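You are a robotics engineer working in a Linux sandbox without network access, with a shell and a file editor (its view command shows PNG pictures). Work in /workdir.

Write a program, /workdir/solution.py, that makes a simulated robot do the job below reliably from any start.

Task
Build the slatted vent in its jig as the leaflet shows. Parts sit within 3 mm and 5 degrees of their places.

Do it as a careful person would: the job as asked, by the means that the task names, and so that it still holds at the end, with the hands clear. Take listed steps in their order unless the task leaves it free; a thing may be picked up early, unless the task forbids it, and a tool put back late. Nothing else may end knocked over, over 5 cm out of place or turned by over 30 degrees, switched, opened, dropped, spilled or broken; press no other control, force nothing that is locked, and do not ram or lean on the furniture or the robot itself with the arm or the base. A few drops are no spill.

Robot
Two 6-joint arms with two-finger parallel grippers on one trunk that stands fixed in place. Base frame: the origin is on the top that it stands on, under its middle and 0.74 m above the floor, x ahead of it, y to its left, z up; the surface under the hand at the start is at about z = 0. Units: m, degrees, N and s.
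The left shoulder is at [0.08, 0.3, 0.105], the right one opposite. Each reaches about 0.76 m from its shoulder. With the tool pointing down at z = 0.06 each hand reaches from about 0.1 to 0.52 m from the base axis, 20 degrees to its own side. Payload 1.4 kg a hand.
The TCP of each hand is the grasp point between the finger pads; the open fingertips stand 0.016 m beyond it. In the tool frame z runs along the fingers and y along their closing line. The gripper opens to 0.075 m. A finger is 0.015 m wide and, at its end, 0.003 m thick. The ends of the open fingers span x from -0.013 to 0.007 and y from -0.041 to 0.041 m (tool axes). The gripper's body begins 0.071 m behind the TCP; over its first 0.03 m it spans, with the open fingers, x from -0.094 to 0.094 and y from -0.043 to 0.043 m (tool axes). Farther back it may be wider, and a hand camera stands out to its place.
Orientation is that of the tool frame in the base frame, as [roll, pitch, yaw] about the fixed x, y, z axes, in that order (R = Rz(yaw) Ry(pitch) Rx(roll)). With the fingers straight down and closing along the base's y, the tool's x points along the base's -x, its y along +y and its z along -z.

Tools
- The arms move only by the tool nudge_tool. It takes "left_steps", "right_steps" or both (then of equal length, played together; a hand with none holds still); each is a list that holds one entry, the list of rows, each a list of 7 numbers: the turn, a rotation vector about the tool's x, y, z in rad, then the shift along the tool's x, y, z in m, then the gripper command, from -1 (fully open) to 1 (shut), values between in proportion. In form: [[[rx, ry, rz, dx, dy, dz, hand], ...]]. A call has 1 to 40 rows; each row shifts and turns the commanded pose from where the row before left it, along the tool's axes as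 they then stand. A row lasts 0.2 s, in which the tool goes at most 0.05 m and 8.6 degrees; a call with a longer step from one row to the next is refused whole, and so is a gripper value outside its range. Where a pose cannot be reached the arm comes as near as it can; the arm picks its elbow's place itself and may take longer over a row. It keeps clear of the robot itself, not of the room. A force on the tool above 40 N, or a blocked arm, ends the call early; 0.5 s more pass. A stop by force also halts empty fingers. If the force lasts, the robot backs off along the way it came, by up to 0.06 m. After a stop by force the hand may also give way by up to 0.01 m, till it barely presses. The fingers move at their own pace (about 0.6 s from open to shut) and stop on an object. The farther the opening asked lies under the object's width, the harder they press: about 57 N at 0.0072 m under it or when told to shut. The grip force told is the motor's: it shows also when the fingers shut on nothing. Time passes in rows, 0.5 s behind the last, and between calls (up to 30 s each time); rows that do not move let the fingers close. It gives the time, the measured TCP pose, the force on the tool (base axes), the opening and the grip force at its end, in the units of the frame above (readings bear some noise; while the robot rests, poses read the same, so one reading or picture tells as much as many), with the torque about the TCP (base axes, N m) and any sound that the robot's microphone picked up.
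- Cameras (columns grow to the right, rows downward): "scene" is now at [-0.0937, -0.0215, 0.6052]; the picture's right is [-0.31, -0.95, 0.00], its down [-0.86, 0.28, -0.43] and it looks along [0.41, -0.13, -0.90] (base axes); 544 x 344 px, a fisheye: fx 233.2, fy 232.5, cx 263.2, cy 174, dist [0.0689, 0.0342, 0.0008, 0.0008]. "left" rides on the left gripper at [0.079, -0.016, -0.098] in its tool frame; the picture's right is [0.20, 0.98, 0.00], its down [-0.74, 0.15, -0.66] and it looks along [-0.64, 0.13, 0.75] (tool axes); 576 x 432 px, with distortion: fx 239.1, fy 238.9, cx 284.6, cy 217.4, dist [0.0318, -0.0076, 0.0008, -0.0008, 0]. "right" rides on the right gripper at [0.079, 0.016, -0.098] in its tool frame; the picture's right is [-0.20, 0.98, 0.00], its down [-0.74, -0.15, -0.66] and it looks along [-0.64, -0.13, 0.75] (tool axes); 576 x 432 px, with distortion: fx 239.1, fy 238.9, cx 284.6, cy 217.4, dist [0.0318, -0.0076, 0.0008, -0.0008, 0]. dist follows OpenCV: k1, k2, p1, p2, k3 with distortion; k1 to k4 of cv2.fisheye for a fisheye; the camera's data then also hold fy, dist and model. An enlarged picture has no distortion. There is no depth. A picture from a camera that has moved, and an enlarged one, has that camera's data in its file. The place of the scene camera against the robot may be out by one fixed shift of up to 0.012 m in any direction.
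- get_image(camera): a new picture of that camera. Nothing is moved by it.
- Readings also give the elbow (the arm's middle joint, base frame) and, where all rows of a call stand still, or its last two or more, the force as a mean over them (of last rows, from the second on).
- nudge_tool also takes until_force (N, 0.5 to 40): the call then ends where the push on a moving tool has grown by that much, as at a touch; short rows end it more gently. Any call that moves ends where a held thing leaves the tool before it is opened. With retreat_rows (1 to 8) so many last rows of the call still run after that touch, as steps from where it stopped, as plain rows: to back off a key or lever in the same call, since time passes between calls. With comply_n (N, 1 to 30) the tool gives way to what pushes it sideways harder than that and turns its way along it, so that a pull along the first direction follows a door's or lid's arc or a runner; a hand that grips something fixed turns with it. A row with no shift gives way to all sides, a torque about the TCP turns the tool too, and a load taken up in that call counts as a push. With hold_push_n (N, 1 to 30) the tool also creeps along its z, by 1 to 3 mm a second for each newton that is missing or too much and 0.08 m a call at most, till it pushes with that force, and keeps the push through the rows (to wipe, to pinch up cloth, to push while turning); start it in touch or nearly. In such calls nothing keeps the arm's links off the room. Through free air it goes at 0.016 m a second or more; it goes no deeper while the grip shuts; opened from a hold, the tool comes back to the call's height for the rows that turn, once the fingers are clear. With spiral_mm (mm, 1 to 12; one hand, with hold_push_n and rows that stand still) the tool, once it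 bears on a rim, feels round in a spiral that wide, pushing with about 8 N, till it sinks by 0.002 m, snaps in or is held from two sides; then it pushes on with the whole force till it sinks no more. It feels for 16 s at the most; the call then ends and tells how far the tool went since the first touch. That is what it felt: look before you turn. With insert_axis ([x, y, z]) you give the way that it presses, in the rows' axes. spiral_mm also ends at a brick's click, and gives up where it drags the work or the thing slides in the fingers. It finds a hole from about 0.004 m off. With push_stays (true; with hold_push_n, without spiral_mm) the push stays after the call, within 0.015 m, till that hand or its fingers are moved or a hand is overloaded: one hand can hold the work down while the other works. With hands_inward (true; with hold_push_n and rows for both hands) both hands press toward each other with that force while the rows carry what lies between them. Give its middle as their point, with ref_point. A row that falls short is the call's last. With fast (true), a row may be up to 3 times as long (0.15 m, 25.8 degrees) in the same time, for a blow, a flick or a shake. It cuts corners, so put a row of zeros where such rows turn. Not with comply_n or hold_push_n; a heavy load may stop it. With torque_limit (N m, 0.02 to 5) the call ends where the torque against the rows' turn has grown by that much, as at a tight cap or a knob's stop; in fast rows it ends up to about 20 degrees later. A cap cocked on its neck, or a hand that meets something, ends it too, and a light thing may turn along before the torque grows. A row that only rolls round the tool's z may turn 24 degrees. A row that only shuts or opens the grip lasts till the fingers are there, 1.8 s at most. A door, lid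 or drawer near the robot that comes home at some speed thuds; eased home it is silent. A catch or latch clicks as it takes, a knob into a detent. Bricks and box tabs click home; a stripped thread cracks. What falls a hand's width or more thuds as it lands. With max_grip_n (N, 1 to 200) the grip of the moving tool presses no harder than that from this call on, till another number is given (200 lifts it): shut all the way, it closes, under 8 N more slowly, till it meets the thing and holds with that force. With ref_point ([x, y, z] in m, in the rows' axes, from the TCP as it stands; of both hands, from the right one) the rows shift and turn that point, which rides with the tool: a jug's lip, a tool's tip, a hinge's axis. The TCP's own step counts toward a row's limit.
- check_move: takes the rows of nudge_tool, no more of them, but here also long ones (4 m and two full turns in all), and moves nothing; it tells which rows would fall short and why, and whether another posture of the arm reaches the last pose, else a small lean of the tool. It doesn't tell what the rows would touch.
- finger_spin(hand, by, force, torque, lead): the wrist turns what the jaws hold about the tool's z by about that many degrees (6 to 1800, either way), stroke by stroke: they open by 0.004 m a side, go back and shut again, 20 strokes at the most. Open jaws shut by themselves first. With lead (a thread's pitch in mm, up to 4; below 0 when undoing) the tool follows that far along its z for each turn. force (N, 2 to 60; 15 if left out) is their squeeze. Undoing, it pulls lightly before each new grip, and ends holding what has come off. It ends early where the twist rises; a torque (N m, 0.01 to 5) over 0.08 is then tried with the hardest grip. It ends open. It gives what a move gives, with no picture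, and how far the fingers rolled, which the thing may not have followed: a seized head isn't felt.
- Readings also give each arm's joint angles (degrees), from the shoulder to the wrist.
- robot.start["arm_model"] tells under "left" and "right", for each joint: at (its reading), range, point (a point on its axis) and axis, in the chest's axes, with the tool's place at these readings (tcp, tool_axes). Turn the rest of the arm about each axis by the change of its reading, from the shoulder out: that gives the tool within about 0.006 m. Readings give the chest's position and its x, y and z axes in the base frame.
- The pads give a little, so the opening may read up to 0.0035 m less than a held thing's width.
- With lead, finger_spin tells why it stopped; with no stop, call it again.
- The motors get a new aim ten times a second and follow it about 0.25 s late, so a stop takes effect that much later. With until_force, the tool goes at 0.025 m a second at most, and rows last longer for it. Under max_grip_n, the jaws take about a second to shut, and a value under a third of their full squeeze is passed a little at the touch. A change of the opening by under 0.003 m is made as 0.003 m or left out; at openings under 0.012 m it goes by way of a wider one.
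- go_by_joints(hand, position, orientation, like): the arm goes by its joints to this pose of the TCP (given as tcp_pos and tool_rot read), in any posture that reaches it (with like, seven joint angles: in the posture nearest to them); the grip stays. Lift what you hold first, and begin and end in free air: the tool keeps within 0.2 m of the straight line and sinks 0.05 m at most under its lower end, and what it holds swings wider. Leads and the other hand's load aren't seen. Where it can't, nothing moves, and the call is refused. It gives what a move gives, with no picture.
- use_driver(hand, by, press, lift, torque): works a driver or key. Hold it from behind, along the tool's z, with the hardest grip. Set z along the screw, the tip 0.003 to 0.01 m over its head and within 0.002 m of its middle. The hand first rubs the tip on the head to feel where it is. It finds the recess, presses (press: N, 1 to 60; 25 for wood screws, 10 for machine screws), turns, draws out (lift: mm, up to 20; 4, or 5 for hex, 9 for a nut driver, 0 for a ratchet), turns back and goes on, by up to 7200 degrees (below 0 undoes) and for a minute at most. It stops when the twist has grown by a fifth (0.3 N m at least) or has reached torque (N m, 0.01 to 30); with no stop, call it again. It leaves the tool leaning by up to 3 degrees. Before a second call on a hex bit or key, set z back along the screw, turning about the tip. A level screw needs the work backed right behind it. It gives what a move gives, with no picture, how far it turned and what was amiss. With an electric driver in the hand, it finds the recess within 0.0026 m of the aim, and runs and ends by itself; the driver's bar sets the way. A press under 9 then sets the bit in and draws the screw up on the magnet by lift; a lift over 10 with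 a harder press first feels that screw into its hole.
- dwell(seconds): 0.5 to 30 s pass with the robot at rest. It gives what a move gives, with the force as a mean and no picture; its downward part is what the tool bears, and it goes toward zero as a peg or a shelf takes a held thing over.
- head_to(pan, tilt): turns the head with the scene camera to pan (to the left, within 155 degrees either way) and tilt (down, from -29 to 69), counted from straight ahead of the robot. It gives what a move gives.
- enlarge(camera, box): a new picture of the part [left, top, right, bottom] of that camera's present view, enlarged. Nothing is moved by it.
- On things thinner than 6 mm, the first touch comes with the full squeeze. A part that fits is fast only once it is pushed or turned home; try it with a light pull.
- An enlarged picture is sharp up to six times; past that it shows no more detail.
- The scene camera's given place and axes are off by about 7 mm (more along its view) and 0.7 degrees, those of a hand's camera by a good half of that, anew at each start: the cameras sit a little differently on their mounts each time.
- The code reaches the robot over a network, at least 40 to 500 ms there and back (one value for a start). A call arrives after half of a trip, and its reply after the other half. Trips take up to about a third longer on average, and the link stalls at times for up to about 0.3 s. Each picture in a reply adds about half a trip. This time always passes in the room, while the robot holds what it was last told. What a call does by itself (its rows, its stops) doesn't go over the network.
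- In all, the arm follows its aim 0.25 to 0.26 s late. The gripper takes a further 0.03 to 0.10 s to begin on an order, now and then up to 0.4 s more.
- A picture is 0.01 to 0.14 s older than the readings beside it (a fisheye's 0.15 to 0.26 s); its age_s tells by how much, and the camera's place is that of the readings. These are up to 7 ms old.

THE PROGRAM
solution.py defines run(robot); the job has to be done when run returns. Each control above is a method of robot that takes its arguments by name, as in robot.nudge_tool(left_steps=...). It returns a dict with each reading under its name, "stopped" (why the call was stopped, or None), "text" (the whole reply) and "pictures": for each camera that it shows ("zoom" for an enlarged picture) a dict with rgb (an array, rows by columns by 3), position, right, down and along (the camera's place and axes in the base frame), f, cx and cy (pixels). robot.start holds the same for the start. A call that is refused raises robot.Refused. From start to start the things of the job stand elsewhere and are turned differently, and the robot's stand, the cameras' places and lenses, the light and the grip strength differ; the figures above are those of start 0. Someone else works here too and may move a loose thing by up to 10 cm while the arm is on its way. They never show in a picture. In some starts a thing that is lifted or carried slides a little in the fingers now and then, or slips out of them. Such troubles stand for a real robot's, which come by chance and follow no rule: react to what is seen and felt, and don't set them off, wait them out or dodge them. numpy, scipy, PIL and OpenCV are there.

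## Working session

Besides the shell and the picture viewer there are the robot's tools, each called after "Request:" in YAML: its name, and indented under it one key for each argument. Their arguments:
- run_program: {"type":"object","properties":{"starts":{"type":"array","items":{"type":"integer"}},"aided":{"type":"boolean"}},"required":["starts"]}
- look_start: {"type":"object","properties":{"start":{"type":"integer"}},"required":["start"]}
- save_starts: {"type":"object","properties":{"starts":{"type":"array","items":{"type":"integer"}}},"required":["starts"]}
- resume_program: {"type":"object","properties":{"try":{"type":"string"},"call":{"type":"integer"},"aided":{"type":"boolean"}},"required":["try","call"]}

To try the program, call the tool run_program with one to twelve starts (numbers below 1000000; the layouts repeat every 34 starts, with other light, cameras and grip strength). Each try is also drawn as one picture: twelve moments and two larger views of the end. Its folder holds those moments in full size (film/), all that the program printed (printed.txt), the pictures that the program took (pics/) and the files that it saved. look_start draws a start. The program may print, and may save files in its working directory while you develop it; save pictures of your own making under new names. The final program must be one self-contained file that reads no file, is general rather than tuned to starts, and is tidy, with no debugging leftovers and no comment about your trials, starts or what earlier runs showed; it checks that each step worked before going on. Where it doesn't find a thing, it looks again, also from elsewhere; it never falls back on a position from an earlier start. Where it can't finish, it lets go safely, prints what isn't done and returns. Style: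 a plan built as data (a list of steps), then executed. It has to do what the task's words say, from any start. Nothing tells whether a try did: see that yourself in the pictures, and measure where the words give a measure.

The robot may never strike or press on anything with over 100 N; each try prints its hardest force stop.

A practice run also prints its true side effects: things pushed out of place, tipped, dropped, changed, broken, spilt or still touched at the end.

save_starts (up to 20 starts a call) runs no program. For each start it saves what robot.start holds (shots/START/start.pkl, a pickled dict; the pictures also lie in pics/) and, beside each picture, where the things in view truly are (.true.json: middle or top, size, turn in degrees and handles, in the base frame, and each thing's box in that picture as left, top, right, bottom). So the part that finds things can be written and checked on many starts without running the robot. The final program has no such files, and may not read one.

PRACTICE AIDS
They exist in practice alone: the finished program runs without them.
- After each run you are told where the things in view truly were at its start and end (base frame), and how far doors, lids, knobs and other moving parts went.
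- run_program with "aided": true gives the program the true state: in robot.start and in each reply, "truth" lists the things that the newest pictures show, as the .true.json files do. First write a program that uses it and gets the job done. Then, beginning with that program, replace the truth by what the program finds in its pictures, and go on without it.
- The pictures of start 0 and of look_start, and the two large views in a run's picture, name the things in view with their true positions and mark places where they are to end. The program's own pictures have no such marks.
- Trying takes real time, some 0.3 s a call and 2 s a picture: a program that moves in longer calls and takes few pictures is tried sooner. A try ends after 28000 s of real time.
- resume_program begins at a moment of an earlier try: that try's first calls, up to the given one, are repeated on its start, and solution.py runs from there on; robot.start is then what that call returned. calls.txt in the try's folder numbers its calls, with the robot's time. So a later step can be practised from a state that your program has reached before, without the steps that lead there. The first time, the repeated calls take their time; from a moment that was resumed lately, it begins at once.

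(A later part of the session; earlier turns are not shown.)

```bash
cd /workdir && ls && ls src && wc -l src/*.py && ./sm 018 | head -150
```

```text
lg
lg2
pics
runs
shots
sm
solution.py
src
src_v1
start0
__pycache__
a_geom.py
b_parts.py
build.py
c_see.py
d_kin.py
debug.py
dev.py
e_arm.py
ed.py
f_find.py
g_plan.py
h_bench.py
i_grip.py
j_do.py
kin0.py
mont.py
sim0.py
truth.py
x8.py
x9.py
xl2.py
xlib.py
   192 src/a_geom.py
   132 src/b_parts.py
     9 src/build.py
   293 src/c_see.py
    61 src/d_kin.py
   145 src/debug.py
    65 src/dev.py
   233 src/e_arm.py
     4 src/ed.py
   187 src/f_find.py
    53 src/g_plan.py
   168 src/h_bench.py
   195 src/i_grip.py
   274 src/j_do.py
    21 src/kin0.py
    14 src/mont.py
    37 src/sim0.py
     7 src/truth.py
    16 src/x8.py
    23 src/x9.py
    45 src/xl2.py
    44 src/xlib.py
  2218 total
018_start0
   23 near jamb         148s look 28 set 4 ent1 fol 6 wig 2 [-0.3 0. 0.3] y-90.0 t0 [ -0.1 0.0 0.3|-0.13 -0.95 -0.03] SET_DOWN | DRIFT [ 0.4 2.6 -0.1| 0.18 0.09 -0.02] | DRIFT [ 1.9 -0.1 0.2| 0.07 -0.17 -0.03]
   96 far jamb           68s look 15 set 6 ent1 fol 4 wig 0 [0.1 0.4 0.5] y-90.0 t0 [ -0.1 0.4 0.5| 0.08 -0.90 0.02] 
  139 left end board     54s look 13 set 4 ent1 fol 3 wig 0 [-1. 1. -0.2] y90.0 t0 [ -1.0 0.8 -0.2| 0.82 0.52 0.16] 
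  174 right end board    82s look 17 set 5 ent1 fol 3 wig 0 [ 0.3 -0.1 -0.2] y-90.0 t0 [ -0.7 -0.9 -0.2|-0.35 0.31 0.08] SLID [ 1.4 0.3 -1.0|-0.03 2.04 -0.24]
  220 slat 1             59s look 13 set 4 ent1 fol 4 wig 0 [-0. -0.2 0.8] y-90.0 t45 [ -0.0 -0.6 0.5|-0.21 0.04 0.06] 
  256 slat 2             55s look 12 set 3 ent1 fol 4 wig 0 [0.1 0. 0.8] y-90.0 t45 [ 0.1 -0.4 0.5|-0.73 -0.47 0.01] 
  290 slat 3             54s look 12 set 3 ent1 fol 4 wig 0 [0.2 0.7 0.2] y-90.0 t45 [ -0.8 0.3 -0.1| 0.24 0.60 0.02] 
  324 slat 4             63s look 15 set 6 ent1 fol 4 wig 0 [0.9 0.6 0.4] y-90.0 t45 [ -0.1 0.2 0.1| 0.52 -0.28 0.07] 
  366 slat 5             52s look 12 set 3 ent1 fol 4 wig 0 [ 0.1 0.7 -0. ] y-90.0 t45 [ 0.1 0.3 -0.3| 0.29 0.04 -0.02] 
  398 slat 6             51s look 12 set 3 ent1 fol 4 wig 0 [-1.6 0.3 1.6] y-90.0 t45 [ -1.6 -0.1 1.3| 0.33 -0.25 -0.20] SLID [ 0.4 -0.4 -2.7|-0.38 -0.53 0.21]
  431 near left dowel    65s look 16 set 7 ent1 fol 3 wig 0 [ 9.2 -10.3 16.6] y-46.0 t0 [ -0.6 3.1 -1.4| 0.18 -0.43 -0.05] SLID [ 12.2 0.1 0.2| 0.04 -6.12 0.00]
  475 far left dowel     99s look  9 set 2 ent0 fol 2 wig 0  SETBACK the dowel is not where it was | SURVEY missing {'dowel': 1} jig [309.19 11.45] | SURVEY missing {'dowel': 1} jig [309.19 11.45] | SETBACK the dowel is not where it was | SURVEY missing {'dowel': 2} jig [309.19 11.45] | SUR
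530   895 END real 921s
018_start1
   23 near jamb          83s look 16 set 5 ent1 fol 4 wig 0 [-0.3 0.3 0.7] y-90.0 t0 [ -0.1 0.3 0.7| 0.14 -0.57 0.02] 
   65 far jamb           55s look 11 set 2 ent1 fol 4 wig 0 [-0.1 0.4 0.3] y-90.0 t0 [ -0.3 0.4 0.3| 0.09 -0.39 0.09] 
   95 left end board     72s look 17 set 8 ent1 fol 3 wig 0 [-0.5 0. 0.9] y90.0 t0 [ -0.5 0.8 0.9| 0.10 -0.43 0.03] 
  141 right end board    63s look 15 set 5 ent1 fol 3 wig 0 [-1.4 -0. 0.4] y-90.0 t0 [ -1.4 0.2 0.4| 0.55 -0.49 -0.55] 
  179 slat 1             80s look 14 set 3 ent1 fol 4 wig 0 [0.6 0.4 0.9] y-90.0 t45 [ -0.4 -0.0 0.6|-0.13 -0.07 -0.12] 
  219 slat 2             52s look 11 set 2 ent1 fol 4 wig 0 [1. 0.9 0.6] y-90.0 t45 [ -0.0 0.5 0.3| 1.00 -0.38 -0.06] 
  249 slat 3             59s look 13 set 4 ent1 fol 4 wig 0 [0.2 0.5 0.2] y-90.0 t45 [ -0.8 0.1 -0.1| 0.31 0.43 0.00] SLID [ -0.0 -0.8 0.3|-1.73 0.01 -0.32]
  285 slat 4             69s look 16 set 7 ent1 fol 4 wig 0 [0.8 0.5 0.4] y-90.0 t45 [ -0.2 0.1 0.1| 0.32 -0.25 0.12] SLID [ 0.3 -0.8 0.2|-2.18 0.10 -0.11]
  330 slat 5             67s look 16 set 7 ent1 fol 4 wig 0 [ 0.9 0.5 -0.1] y-90.0 t45 [ -0.1 0.1 -0.4| 0.30 -0.63 0.04] 
  374 slat 6             67s look 13 set 2 ent1 fol 4 wig 2 [ 0.3 0.1 -0. ] y-90.0 t45 [ 0.3 -0.3 -0.3| 0.34 -0.24 0.02] 
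  413 near left dowel    64s look 15 set 6 ent1 fol 3 wig 0 [ 0.3 0.1 -0.2] y-45.0 t0 [ -0.5 -0.5 -0.2|-0.78 0.12 -0.10] 
  455 far left dowel     81s look 17 set 8 ent1 fol 3 wig 0 [-0.2 0.4 0.3] y-89.0 t0 [ -0.4 0.8 0.3|-0.04 0.06 -0.00] 
  504 near right dowel  112s look 19 set 8 ent1 fol 4 wig 0 [-222.5 -64.5 32.7] y-90.0 t0 [ -0.3 -0.9 -0.3| 0.00 -0.02 0.01] SETBACK the dowel is not where it was | SURVEY missing {'dowel': 1} jig [312.31 -13.31] | SURVEY missing {'dowel': 1} jig [312.31 -13.31]
  567 far right dowel     9s look  0 set 0 ent0 fol 0 wig 0  SURVEY missing {'dowel': 1} jig [312.31 -13.31] | SURVEY missing {'dowel': 1} jig [312.31 -13.31] | SURVEY missing {'dowel': 1} jig [312.31 -13.31] | SURVEY missing {'dowel': 1} jig [312.31 -13.31] | SURVEY missing {'dowel': 1} ji
600   978 END real 1006s
018_start10
   23 near jamb          91s look 17 set 6 ent1 fol 4 wig 0 [-0.6 0.4 0.5] y-90.0 t0 [ -0.4 0.4 0.5| 0.06 -0.20 -0.00] 
   70 far jamb           60s look 12 set 3 ent1 fol 4 wig 0 [-0.3 0.4 0.2] y-90.0 t0 [ -0.5 0.4 0.2| 0.00 -0.04 0.03] 
  103 left end board     61s look 14 set 4 ent1 fol 3 wig 0 [ 0.2 0.9 -0.1] y-90.0 t0 [ -0.8 0.7 -0.1|-0.06 0.25 -0.14] 
  138 right end board    89s look 17 set 5 ent1 fol 3 wig 0 [0.6 0. 0.2] y90.0 t0 [ -0.4 0.2 0.2| 0.06 -0.27 -0.01] 
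  182 slat 1             54s look 11 set 2 ent1 fol 4 wig 0 [0. 0.2 1.2] y-90.0 t45 [ 0.0 -0.2 0.9|-0.17 -0.00 0.00] 
  212 slat 2             54s look 11 set 2 ent1 fol 4 wig 0 [-0.1 0.9 1.1] y-90.0 t45 [ -0.1 0.5 0.8| 0.38 -0.30 -0.00] 
  243 slat 3             54s look 11 set 2 ent1 fol 4 wig 0 [-0.3 0.6 0.9] y-90.0 t45 [ -0.3 0.2 0.6| 0.16 0.33 -0.07] 
  273 slat 4             57s look 12 set 3 ent1 fol 4 wig 0 [-1.1 0.7 0.7] y-90.0 t45 [ -2.1 0.3 0.4| 0.37 -0.30 0.16] 
  307 slat 5             62s look 12 set 2 ent1 fol 4 wig 1 [0.4 0.5 0.1] y-90.0 t45 [ 0.4 0.1 -0.2| 0.18 0.11 0.02] 
  341 slat 6             83s look 17 set 6 ent1 fol 4 wig 2 [-0.4 0.3 -0. ] y-90.0 t45 [ -0.4 -0.1 -0.3| 0.38 -0.19 0.05] 
  390 near left dowel   119s look 26 set14 ent2 fol 4 wig 2 [-1.5 0.1 -0.8] y-44.0 t0 [ -1.3 0.5 -0.8|-0.24 -0.08 -0.21] DRIFT [ 0.7 1.8 0.4| 0.18 -0.03 -0.05]
  467 far left dowel     72s look 16 set 5 ent1 fol 4 wig 1 [-0.7 -0.4 0.6] y-59.0 t0 [ 0.1 -0.0 0.6| 0.00 0.12 -0.00] 
  510 near right dowel   73s look 18 set 8 ent1 fol 4 wig 0 [ -0.1 -273.1 -1.1] y-44.0 t0 [ 0.1 0.5 -1.1|-0.11 0.31 0.10] 
  559 far right dowel    73s look 19 set 9 ent1 fol 3 wig 0 [ -0.7 -273.3 -0.3] y-59.0 t0 [ 0.1 -0.7 -0.3| 0.05 -0.01 -0.01] DRIFT [ -0.5 0.1 -1.2|-0.21 0.27 0.02]
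  609 near long facing  100s look 19 set 7 ent1 fol 4 wig 0 [ 0.1 -0.4 0.1] y90.0 t0 [ 0.3 -0.4 0.1|-0.11 -0.01 0.20] LOW [('long facing', 0.38, 93), ('long facing', 0.26, 94)] | SETBACK the long facing is not where it was | SURVEY missing {} jig [313.45 -47.74]
  666 far long facing    64s look 15 set 6 ent1 fol 3 wig 0 [-0.2 -0.4 0.3] y-90.0 t0 [ 0.6 -1.4 0.3|-0.06 0.26 -0.11] SLID [ -3.2 -0.2 -0.8| 0.25 -0.32 -0.19]
  708 left short facing  82s look 18 set 9 ent1 fol 3 wig 0 [-0.1 -0.3 -0.2] y90.0 t0 [ -0.1 0.1 -0.2| 0.00 0.09 -0.26] 
  756 right short facing 140s look 26 set 9 ent2 fol11 wig 4 [-0.2 -0.6 -0.5] y-90.0 t0 [ -0.2 -1.0 -0.5| 0.03 -0.01 0.02] 
840  1435 END real 1305s
018_start12
   23 near jamb         117s look 19 set 6 ent1 fol 4 wig 2 [0.4 0.5 0.2] y-90.0 t0 [ 0.6 0.5 0.2|-0.20 -1.77 -0.23] 
   78 far jamb           86s look 14 set 3 ent1 fol 4 wig 0 [ 1.1 0.4 -0. ] y-90.0 t0 [ 0.9 0.4 -0.0| 0.11 -1.91 0.08] 
  117 left end board    572s look 88 set26 ent6 fol73 wig20  SLID [ -6.5 0.3 -1.0|-0.63 2.44 -0.19] | SLID [ 4.8 0.1 5.1| 0.05 -5.70 0.26] | SETBACK the left end board does not go in | SETBACK stuck with a part in the hand
442   824 END real 819s
018_start13
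   23 near jamb          94s look 18 set 5 ent1 fol 4 wig 2 [-0.3 0.2 0.7] y-90.0 t0 [ -0.1 0.2 0.7| 0.15 -0.79 0.09] 
   74 far jamb           65s look 16 set 7 ent1 fol 4 wig 0 [-0. 0.3 0.2] y-90.0 t0 [ -0.2 0.3 0.2| 0.29 -0.50 0.11] 
  119 left end board     59s look 17 set 6 ent1 fol 3 wig 0 [-1. 0.4 -0. ] y90.0 t0 [ -1.0 0.2 -0.0| 0.81 0.09 0.00] 
  165 right end board    61s look 15 set 6 ent1 fol 3 wig 0 [-0.6 -0.4 0. ] y90.0 t0 [ -0.6 -0.2 0.0|-0.03 0.18 -0.29] DRIFT [ 0.3 0.1 0.2|-0.17 -0.01 0.06]
  207 slat 1             97s look 18 set 5 ent1 fol 4 wig 2 [-1.7 0. 0.7] y-90.0 t45 [ -0.7 -0.4 0.4|-0.37 -0.25 0.07] 
  260 slat 2             62s look 14 set 4 ent1 fol 4 wig 1 [-0.5 0.4 1. ] y-90.0 t45 [ -1.5 0.0 0.7|-0.78 -0.71 -0.05] 
  299 slat 3             46s look 11 set 1 ent1 fol 4 wig 0 [-0.9 0.7 0.6] y-90.0 t45 [ -1.9 0.3 0.3|-0.20 -0.29 0.12] 
  329 slat 4            181s look 38 set20 ent4 fol10 wig 6 [1. 0.4 0.3] y-90.0 t45 [ -0.0 -0.0 0.0| 0.10 -0.22 0.14] 
  455 slat 5             49s look 12 set 3 ent1 fol 4 wig 0 [-0.7 0.4 0.2] y-90.0 t45 [ -1.7 -0.0 -0.1| 0.05 -0.43 0.07] SLID [ 0.0 -0.0 -3.7|-0.07 0.80 0.00] | SLID [ 0.0 0.4 3.2|-0.41 -1.05 0.04]
  488 slat 6             57s look 13 set 3 ent1 fol 4 wig 1 [-0.5 0.3 0.7] y-90.0 t45 [ -0.5 -0.1 0.4|-0.61 0.40 0.06] SLID [ -0.3 0.1 -1.2| 0.20 -2.20 -0.04] | SLID [ 0.1 0.3 1.3|-0.18 2.09 -0.02]
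  525 near left dowel    50s look 12 set 3 ent1 fol 3 wig 0 [ 0.2 -0.1 0.2] y-45.0 t0 [ -0.6 0.3 0.2|-0.11 -0.09 0.00] 
  558 far left dowel     69s look 15 set 5 ent1 fol 4 wig 0 [-0.7 0.2 0.5] y-45.0 t0 [ 0.1 0.6 0.5|-0.12 0.06 0.00] 
  602 near right dowel   70s look 15 set 6 ent1 fol 3 wig 0 [ 1. -0.9 -1.3] y165.0 t0 [ 0.2 -1.3 -1.3|-0.21 -0.12 0.01] 
  645 far right dowel    96s look 24 set12 ent2 fol 4 wig 2 [139. 0.2 -0.3] y165.0 t0 [ -0.2 -0.2 -0.3|-0.00 0.01 0.00] 
  718 near long facing   56s look 13 set 4 ent1 fol 3 wig 0 [-0.2 0.4 0.1] y-90.0 t0 [ 0.0 -0.6 0.1|-0.03 -0.03 0.25] 
  753 far long facing    41s look 10 set 1 ent1 fol 3 wig 0 [ 0.3 0. -0.1] y-90.0 t0 [ 0.1 0.0 -0.1|-0.03 0.23 -0.31] 
  780 left short facing  75s look 17 set 6 ent1 fol 6 wig 0 [-0.7 0.6 -0.6] y90.0 t0 [ 0.3 -0.0 -0.6|-0.00 -0.07 0.57] DRIFT [ -1.5 2.1 -0.0| 0.20 -0.03 -0.06]
  833 right short facing 123s look 24 set 4 ent2 fol18 wig 3 [-0.6 -0.6 -0.1] y-90.0 t0 [ 0.4 -1.0 -0.1| 0.07 0.27 0.10] SLID [ -0.1 -0.1 -0.1| 0.09 2.88 -0.02] | SLID [ -0.2 -0.1 0.2| 0.12 2.59 -0.05] | SLID [ -0.2 -0.1 -0.0| 0.06 3.33 -0.11] | SLID [ 0.1 -0.1 -0.2|-0.01 2.66 0.02]
915  1394 END real 1357s
018_start14
   23 near jamb          83s look 16 set 5 ent1 fol 4 wig 0 [-0.3 0.3 0.4] y-90.0 t0 [ -0.1 0.3 0.4| 0.15 -0.17 0.04] DRIFT [ -1.1 -0.6 -0.1| 0.11 0.18 -0.05] | DRIFT [ -1.2 -0.8 -0.1| 0.05 0.21 0.00] | DRIFT [ -0.9 -0.3 -0.1| 0.08 0.18 0.03] | DRIFT [ -1.0 -0.9 -0.0| 0.12 0.19 0.02]
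   67 far jamb           50s look 10 set 1 ent1 fol 4 wig 0 [0.1 0.5 0.4] y-90.0 t0 [ -0.1 0.5 0.4| 0.05 -0.41 0.11] DRIFT [ -0.8 -0.2 -0.0| 0.06 0.20 0.04]
   95 left end board     67s look 16 set 6 ent1 fol 3 wig 0 [0.4 0.5 0.9] y-90.0 t0 [ -0.6 0.3 0.9| 0.51 -0.39 -0.34] 
  137 right end board    68s look 15 set 5 ent1 fol 3 wig 0 [1.6 0. 1.4] y-90.0 t0 [ 1.6 0.2 1.4|-0.68 0.52 -0.18] DRIFT [ -2.2 0.3 -0.4| 0.23 0.06 0.06] | DRIFT [ -1.9 0.4 -0.4| 0.20 0.03 0.05] | DRIFT [ -1.3 0.9 -0.5| 0.22 0.06 -0.03] | DRIFT [ -1.7 0.6 -0.3| 0.23 0.11 0.01]
  177 slat 1             80s look 14 set 3 ent1 fol 4 wig 0 [0.8 0.4 0.6] y-90.0 t45 [ -0.2 -0.0 0.3|-0.13 -0.07 -0.17] 
  216 slat 2             66s look 15 set 6 ent1 fol 4 wig 0 [-1.5 0.3 0.5] y-90.0 t45 [ -2.5 -0.1 0.2|-0.93 0.35 -0.06] 
  258 slat 3             53s look 12 set 3 ent1 fol 4 wig 0 [0.5 0.6 0.2] y-90.0 t45 [ -0.5 0.2 -0.1| 0.17 0.53 0.08] 
  292 slat 4             61s look 15 set 6 ent1 fol 4 wig 0 [0.9 0.6 0.4] y-90.0 t45 [ -0.1 0.2 0.1| 0.20 -0.23 0.11] 
  332 slat 5             60s look 14 set 5 ent1 fol 4 wig 0 [ 1. 0.4 -0.1] y-90.0 t45 [ -0.0 0.0 -0.4| 0.18 -0.21 0.00] 
  372 slat 6             50s look 11 set 2 ent1 fol 4 wig 0 [ 0.7 0.2 -0.1] y-90.0 t45 [ -0.3 -0.2 -0.4| 0.32 -0.42 -0.00] 
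  403 near left dowel    55s look 13 set 4 ent1 fol 3 wig 0 [0.1 0.8 0.3] y-45.0 t0 [ -0.7 0.2 0.3|-0.13 -0.03 -0.01] DRIFT [ 0.9 1.1 0.4| 0.09 0.17 -0.06]
  439 far left dowel     96s look  9 set 3 ent0 fol 2 wig 0  SETBACK the dowel is not where it was | SURVEY missing {'dowel': 1} jig [321.17 -0.84] | SURVEY missing {'dowel': 1} jig [321.17 -0.84] | SETBACK the dowel is not where it was | SURVEY missing {'dowel': 2} jig [321.17 -0.84] | SUR
494   833 END real 879s
018_start15
   23 near jamb          75s look 16 set 5 ent1 fol 4 wig 0 [-0.4 0.3 0.6] y-90.0 t0 [ -0.2 0.3 0.6| 0.10 -0.37 -0.02] SLID [ -0.2 -0.1 -6.3|-0.19 1.23 -0.24]
   66 far jamb           49s look 11 set 2 ent1 fol 4 wig 0 [-0.1 0.3 0.2] y-90.0 t0 [ -0.3 0.3 0.2| 0.18 -0.44 0.12] 
   97 left end board     43s look 11 set 2 ent1 fol 3 wig 0 [-0.9 0.2 0.3] y90.0 t0 [ -0.9 1.0 0.3| 0.10 0.28 0.26] DRIFT [ -0.1 1.5 -0.2| 0.18 -0.00 -0.06] | SLID [ 0.4 -0.2 -9.6|-0.31 -1.33 -0.08]
  127 right end board   437s look 82 set32 ent6 fol51 wig18  SLID [ 3.7 0.0 -0.2|-0.13 -1.15 -0.06] | SETBACK the right end board does not go in | SETBACK stuck with a part in the hand
422   646 END real 787s
018_start16
   23 near jamb          73s look 15 set 4 ent1 fol 4 wig 0 [-0.4 0.4 0.8] y-90.0 t0 [ -0.2 0.4 0.8| 0.22 -0.66 0.02] LOW [('far jamb', 0.34, 108)] | LOW [('far jamb', 0.37, 118)]
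   63 far jamb           64s look 17 set 7 ent1 fol 4 wig 0 [0. 0.4 0.1] y-90.0 t0 [ -0.2 0.4 0.1| 0.19 0.60 0.13] 
  110 left end board     45s look 12 set 3 ent1 fol 3 wig 0 [-0.7 0.8 1.6] y-90.0 t0 [ -0.7 0.6 1.6| 0.94 -0.69 -0.42] 
  142 right end board    59s look 15 set 5 ent1 fol 3 wig 0 [-0.6 0. 0.8] y90.0 t0 [ -0.6 0.2 0.8| 0.04 -0.09 -0.03] 
  183 slat 1             72s look 14 set 3 ent1 fol 4 wig 0 [0.8 0.4 0.6] y-90.0 t45 [ 0.8 0.0 0.3| 0.01 -0.31 -0.00] 
  222 slat 2             53s look 13 set 4 ent1 fol 4 wig 0 [0.8 0.7 0.1] y-90.0 t45 [ -0.2 0.3 -0.2|-0.34 0.08 -0.03] 
  258 slat 3             55s look 14 set 5 ent1 fol 4 wig 0 [0.3 0.4 0. ] y-90.0 t45 [ -0.7 0.0 -0.3|-0.32 0.49 0.02] 
  297 slat 4             48s look 12 set 3 ent1 fol 4 wig 0 [-0.8 0.7 0.5] y-90.0 t45 [ -1.8 0.3 0.2| 0.59 -0.25 0.06] 
  330 slat 5             57s look 13 set 3 ent1 fol 4 wig 1 [ 1.1 0.5 -0. ] y-90.0 t45 [ 1.1 0.1 -0.3| 0.20 -0.11 -0.08] SLID [ 0.3 -0.6 2.0|-2.38 0.90 -0.08]
  367 slat 6             46s look 12 set 3 ent1 fol 4 wig 0 [0.2 0.2 0. ] y-90.0 t45 [ 0.2 -0.2 -0.3| 0.30 -0.17 -0.03] 
  400 near left dowel    71s look 14 set 5 ent1 fol 3 wig 0 [-0.3 0. 0.7] y90.0 t0 [ -0.1 0.4 0.7|-0.68 -0.79 0.28] DRIFT [ -0.8 1.7 0.4| 0.01 -0.19 -0.06] | DRIFT [ -0.5 1.8 0.1|-0.06 -0.19 0.02] | DRIFT [ -0.6 2.3 0.3|-0.08 -0.19 -0.05]
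  440 far left dowel     84s look  8 set 2 ent0 fol 3 wig 0  SETBACK the dowel is not where it was | SURVEY missing {'dowel': 1} jig [309.85 54.2 ] | SURVEY missing {'dowel': 1} jig [309.85 54.2 ] | SETBACK the dowel is not where it was | SURVEY missing {'dowel': 2} jig [309.85 54.2 ] | SUR
495   769 END real 868s
018_start4
   23 near jamb          77s look 14 set 3 ent1 fol 4 wig 0 [-0.4 0.5 0.6] y-90.0 t0 [ -0.2 0.5 0.6|-0.01 -0.29 -0.06] 
   61 far jamb           94s look 17 set 6 ent1 fol 4 wig 0 [-0.1 0.4 -0. ] y-90.0 t0 [ -0.3 0.4 -0.0| 0.08 0.06 0.04] 
  109 left end board     69s look 16 set 7 ent1 fol 3 wig 0 [0.3 0.5 0.1] y-90.0 t0 [ -0.7 0.3 0.1| 0.12 0.15 -0.03] 
  153 right end board    57s look 12 set 3 ent1 fol 3 wig 0 [-0.5 -0.5 -0.3] y-90.0 t0 [ -0.5 -0.3 -0.3| 0.10 0.15 -0.06] DRIFT [ 3.1 0.6 1.0| 0.27 0.01 -0.05]
  185 slat 1             63s look 15 set 6 ent1 fol 4 wig 0 [-0.1 0.3 0.8] y-90.0 t45 [ -0.1 -0.1 0.5|-0.84 -0.26 -0.20] 
  227 slat 2             67s look 16 set 6 ent1 fol 4 wig 0 [-1.3 0.9 0.6] y-90.0 t45 [ -2.3 0.5 0.3| 0.10 -0.42 0.07] 
  272 slat 3             59s look 14 set 5 ent1 fol 4 wig 0 [0.6 0.8 0.3] y-90.0 t45 [ -0.4 0.4 -0.0|-0.23 0.01 -0.01] 
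  312 slat 4             56s look 13 set 3 ent1 fol 5 wig 0 [0.8 1. 0. ] y-90.0 t45 [ -0.2 0.6 -0.3|-0.07 0.08 0.10] 
  349 slat 5             52s look 12 set 3 ent1 fol 4 wig 0 [-0.9 0.5 0.2] y-90.0 t45 [ -1.9 0.1 -0.1|-0.20 -0.21 0.06] 
  382 slat 6             44s look 10 set 1 ent1 fol 4 wig 0 [-1.6 0.4 0.4] y-90.0 t45 [ -0.6 0.0 0.1|-0.36 -0.09 0.08] 
  410 near left dowel    67s look 17 set 7 ent1 fol 3 wig 0 [-0.4 -0. 0.2] y135.0 t0 [ -0.2 0.4 0.2|-0.10 0.03 -0.01] 
  455 far left dowel     53s look 13 set 3 ent1 fol 3 wig 0 [-0. 1.4 0.3] y-15.0 t0 [ -0.2 0.8 0.3| 0.03 -0.09 0.00] 
  490 near right dowel   66s look 17 set 8 ent1 fol 3 wig 0 [ -0. -273.7 -0.2] y135.0 t0 [ 0.2 -0.1 -0.2| 0.10 -0.07 -0.01] 
  534 far right dowel    50s look 13 set 3 ent1 fol 3 wig 0 [ 0. -273. -0.3] y-15.0 t0 [ -0.2 -0.4 -0.3| 0.04 -0.04 0.00] 
  567 near long facing   84s look 19 set 9 ent1 fol 3 wig 1 [-0.2 -0.4 0.2] y-90.0 t0 [ -1.0 0.6 0.2| 0.07 -0.03 0.04] 
  620 far long facing    54s look 14 set 5 ent1 fol 3 wig 0 [-0.7 -0.1 0.3] y-90.0 t0 [ 0.1 -1.1 0.3| 0.06 0.08 -0.26] SLID [ -3.2 -0.2 -0.1| 0.33 -0.11 -0.10]
  658 left short facing 498s look 94 set33 ent6 fol73 wig19  SLID [ -0.2 -0.0 0.5| 0.00 3.57 0.18] | SLID [ -0.0 -0.1 0.3|-0.06 2.60 -0.05] | SLID [ -0.2 0.0 0.2|-0.07 2.16 -0.01] | SLID [ -0.1 0.0 0.3|-0.09 2.95 0.11] | SLID [ -0.1 -0.1 0.4|-0.04 2.61 -0.08] | SLID [ -0.2 0.1 0.2|-0.00 3.3
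1000  1554 END real 1550s
018_start6
   23 near jamb          66s look  8 set 1 ent0 fol 1 wig 0  STOPPED stopped in row 11 (right hand): the held thing left the tool;  | SETBACK the right arm was stopped (stopped in row 11 (right hand): the | SURVEY missing {'near jamb': 1} jig [310.74 -57.66] | SURVEY missing {'near jamb': 1
71   110 END real 217s
018_start7
   23 near jamb          96s look 17 set 4 ent1 fol 4 wig 2 [-0.4 0.1 0.4] y-90.0 t0 [ -0.2 0.1 0.4|-0.01 -0.66 0.01] 
   72 far jamb           70s look 16 set 7 ent1 fol 4 wig 0 [-0.2 0.2 0.7] y-90.0 t0 [ -0.4 0.2 0.7| 0.17 -0.65 0.07] 
  117 left end board     64s look 17 set 7 ent1 fol 3 wig 0 [-0.8 0.7 -0.2] y90.0 t0 [ -0.8 0.5 -0.2| 0.34 0.23 0.05] 
  162 right end board    77s look 17 set 7 ent1 fol 3 wig 1 [-1.4 -0.2 0.5] y-90.0 t0 [ -1.4 0.0 0.5| 0.68 -0.72 -0.78] 
  210 slat 1             81s look 15 set 3 ent1 fol 4 wig 0 [0.8 0.4 0.7] y-90.0 t45 [ -0.2 -0.0 0.4|-0.13 -0.12 -0.19] 
  251 slat 2             61s look 14 set 4 ent1 fol 4 wig 0 [ 0.9 0.5 -0.2] y-90.0 t45 [ -0.1 0.1 -0.5|-0.69 -0.00 -0.13] 
  289 slat 3             50s look 11 set 2 ent1 fol 4 wig 0 [ 0.5 0.6 -0.2] y-90.0 t45 [ -0.5 0.2 -0.5| 0.28 0.62 -0.10] 
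  319 slat 4            106s look 23 set10 ent2 fol 6 wig 2 [ 1.2 0.5 -0.1] y-90.0 t45 [ 0.2 0.1 -0.4| 0.27 -0.22 -0.14] SLID [ -0.9 0.0 0.5| 0.13 2.50 0.05]
  388 slat 5             51s look 12 set 2 ent1 fol 4 wig 0 [ 0.5 0.4 -0.3] y-90.0 t45 [ 0.5 -0.0 -0.6| 0.22 -0.23 -0.15] 
  420 slat 6             90s look 18 set 6 ent2 fol 6 wig 2 [ 0.2 0.1 -0. ] y-90.0 t45 [ 0.2 -0.3 -0.3| 0.34 -0.23 -0.11] SLID [ -0.6 0.0 0.2| 0.06 1.56 0.03]
  477 near left dowel    67s look 14 set 5 ent1 fol 3 wig 0 [-0. 1.3 -0.2] y180.0 t0 [ 0.2 0.7 -0.2| 0.14 0.03 -0.01] 
  516 far left dowel     84s look 16 set 6 ent1 fol 3 wig 1 [ 0.7 -0.2 0.3] y-89.0 t0 [ -0.5 0.2 0.3|-0.15 -0.17 0.31] 
  565 near right dowel   73s look  4 set 0 ent0 fol 2 wig 0  SETBACK the dowel is not where it was | SURVEY missing {'dowel': 1} jig [304.72 -0.84] | SURVEY missing {'dowel': 1} jig [304.72 -0.84] | SETBACK the dowel is not where it was | SURVEY missing {'dowel': 2} jig [304.72 -0.84] | SUR
610  1015 END real 1027s
018_start8
   23 near jamb          80s look 15 set 4 ent1 fol 4 wig 0 [-0.3 0.5 0.7] y-90.0 t0 [ -0.1 0.5 0.7| 0.12 -0.47 0.09] 
   63 far jamb           73s look 17 set 8 ent1 fol 4 wig 0 [-0.3 -0.5 0.5] y-90.0 t0 [ -0.5 -0.5 0.5| 0.09 -0.55 0.08] 
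  110 left end board     78s look 17 set 7 ent1 fol 3 wig 1 [-1.1 0.3 0.4] y-90.0 t0 [ -1.1 0.1 0.4| 0.73 0.28 -0.54] DRIFT [ 1.0 1.9 0.2|-0.00 -0.20 0.02] | DRIFT [ 1.9 2.3 1.4| 0.22 -0.12 0.05] | DRIFT [ 1.2 2.3 0.3|-0.03 -0.22 0.01] | DRIFT [ 1.1 2.3 0.1|-0.00 -0.23 0.01]
```

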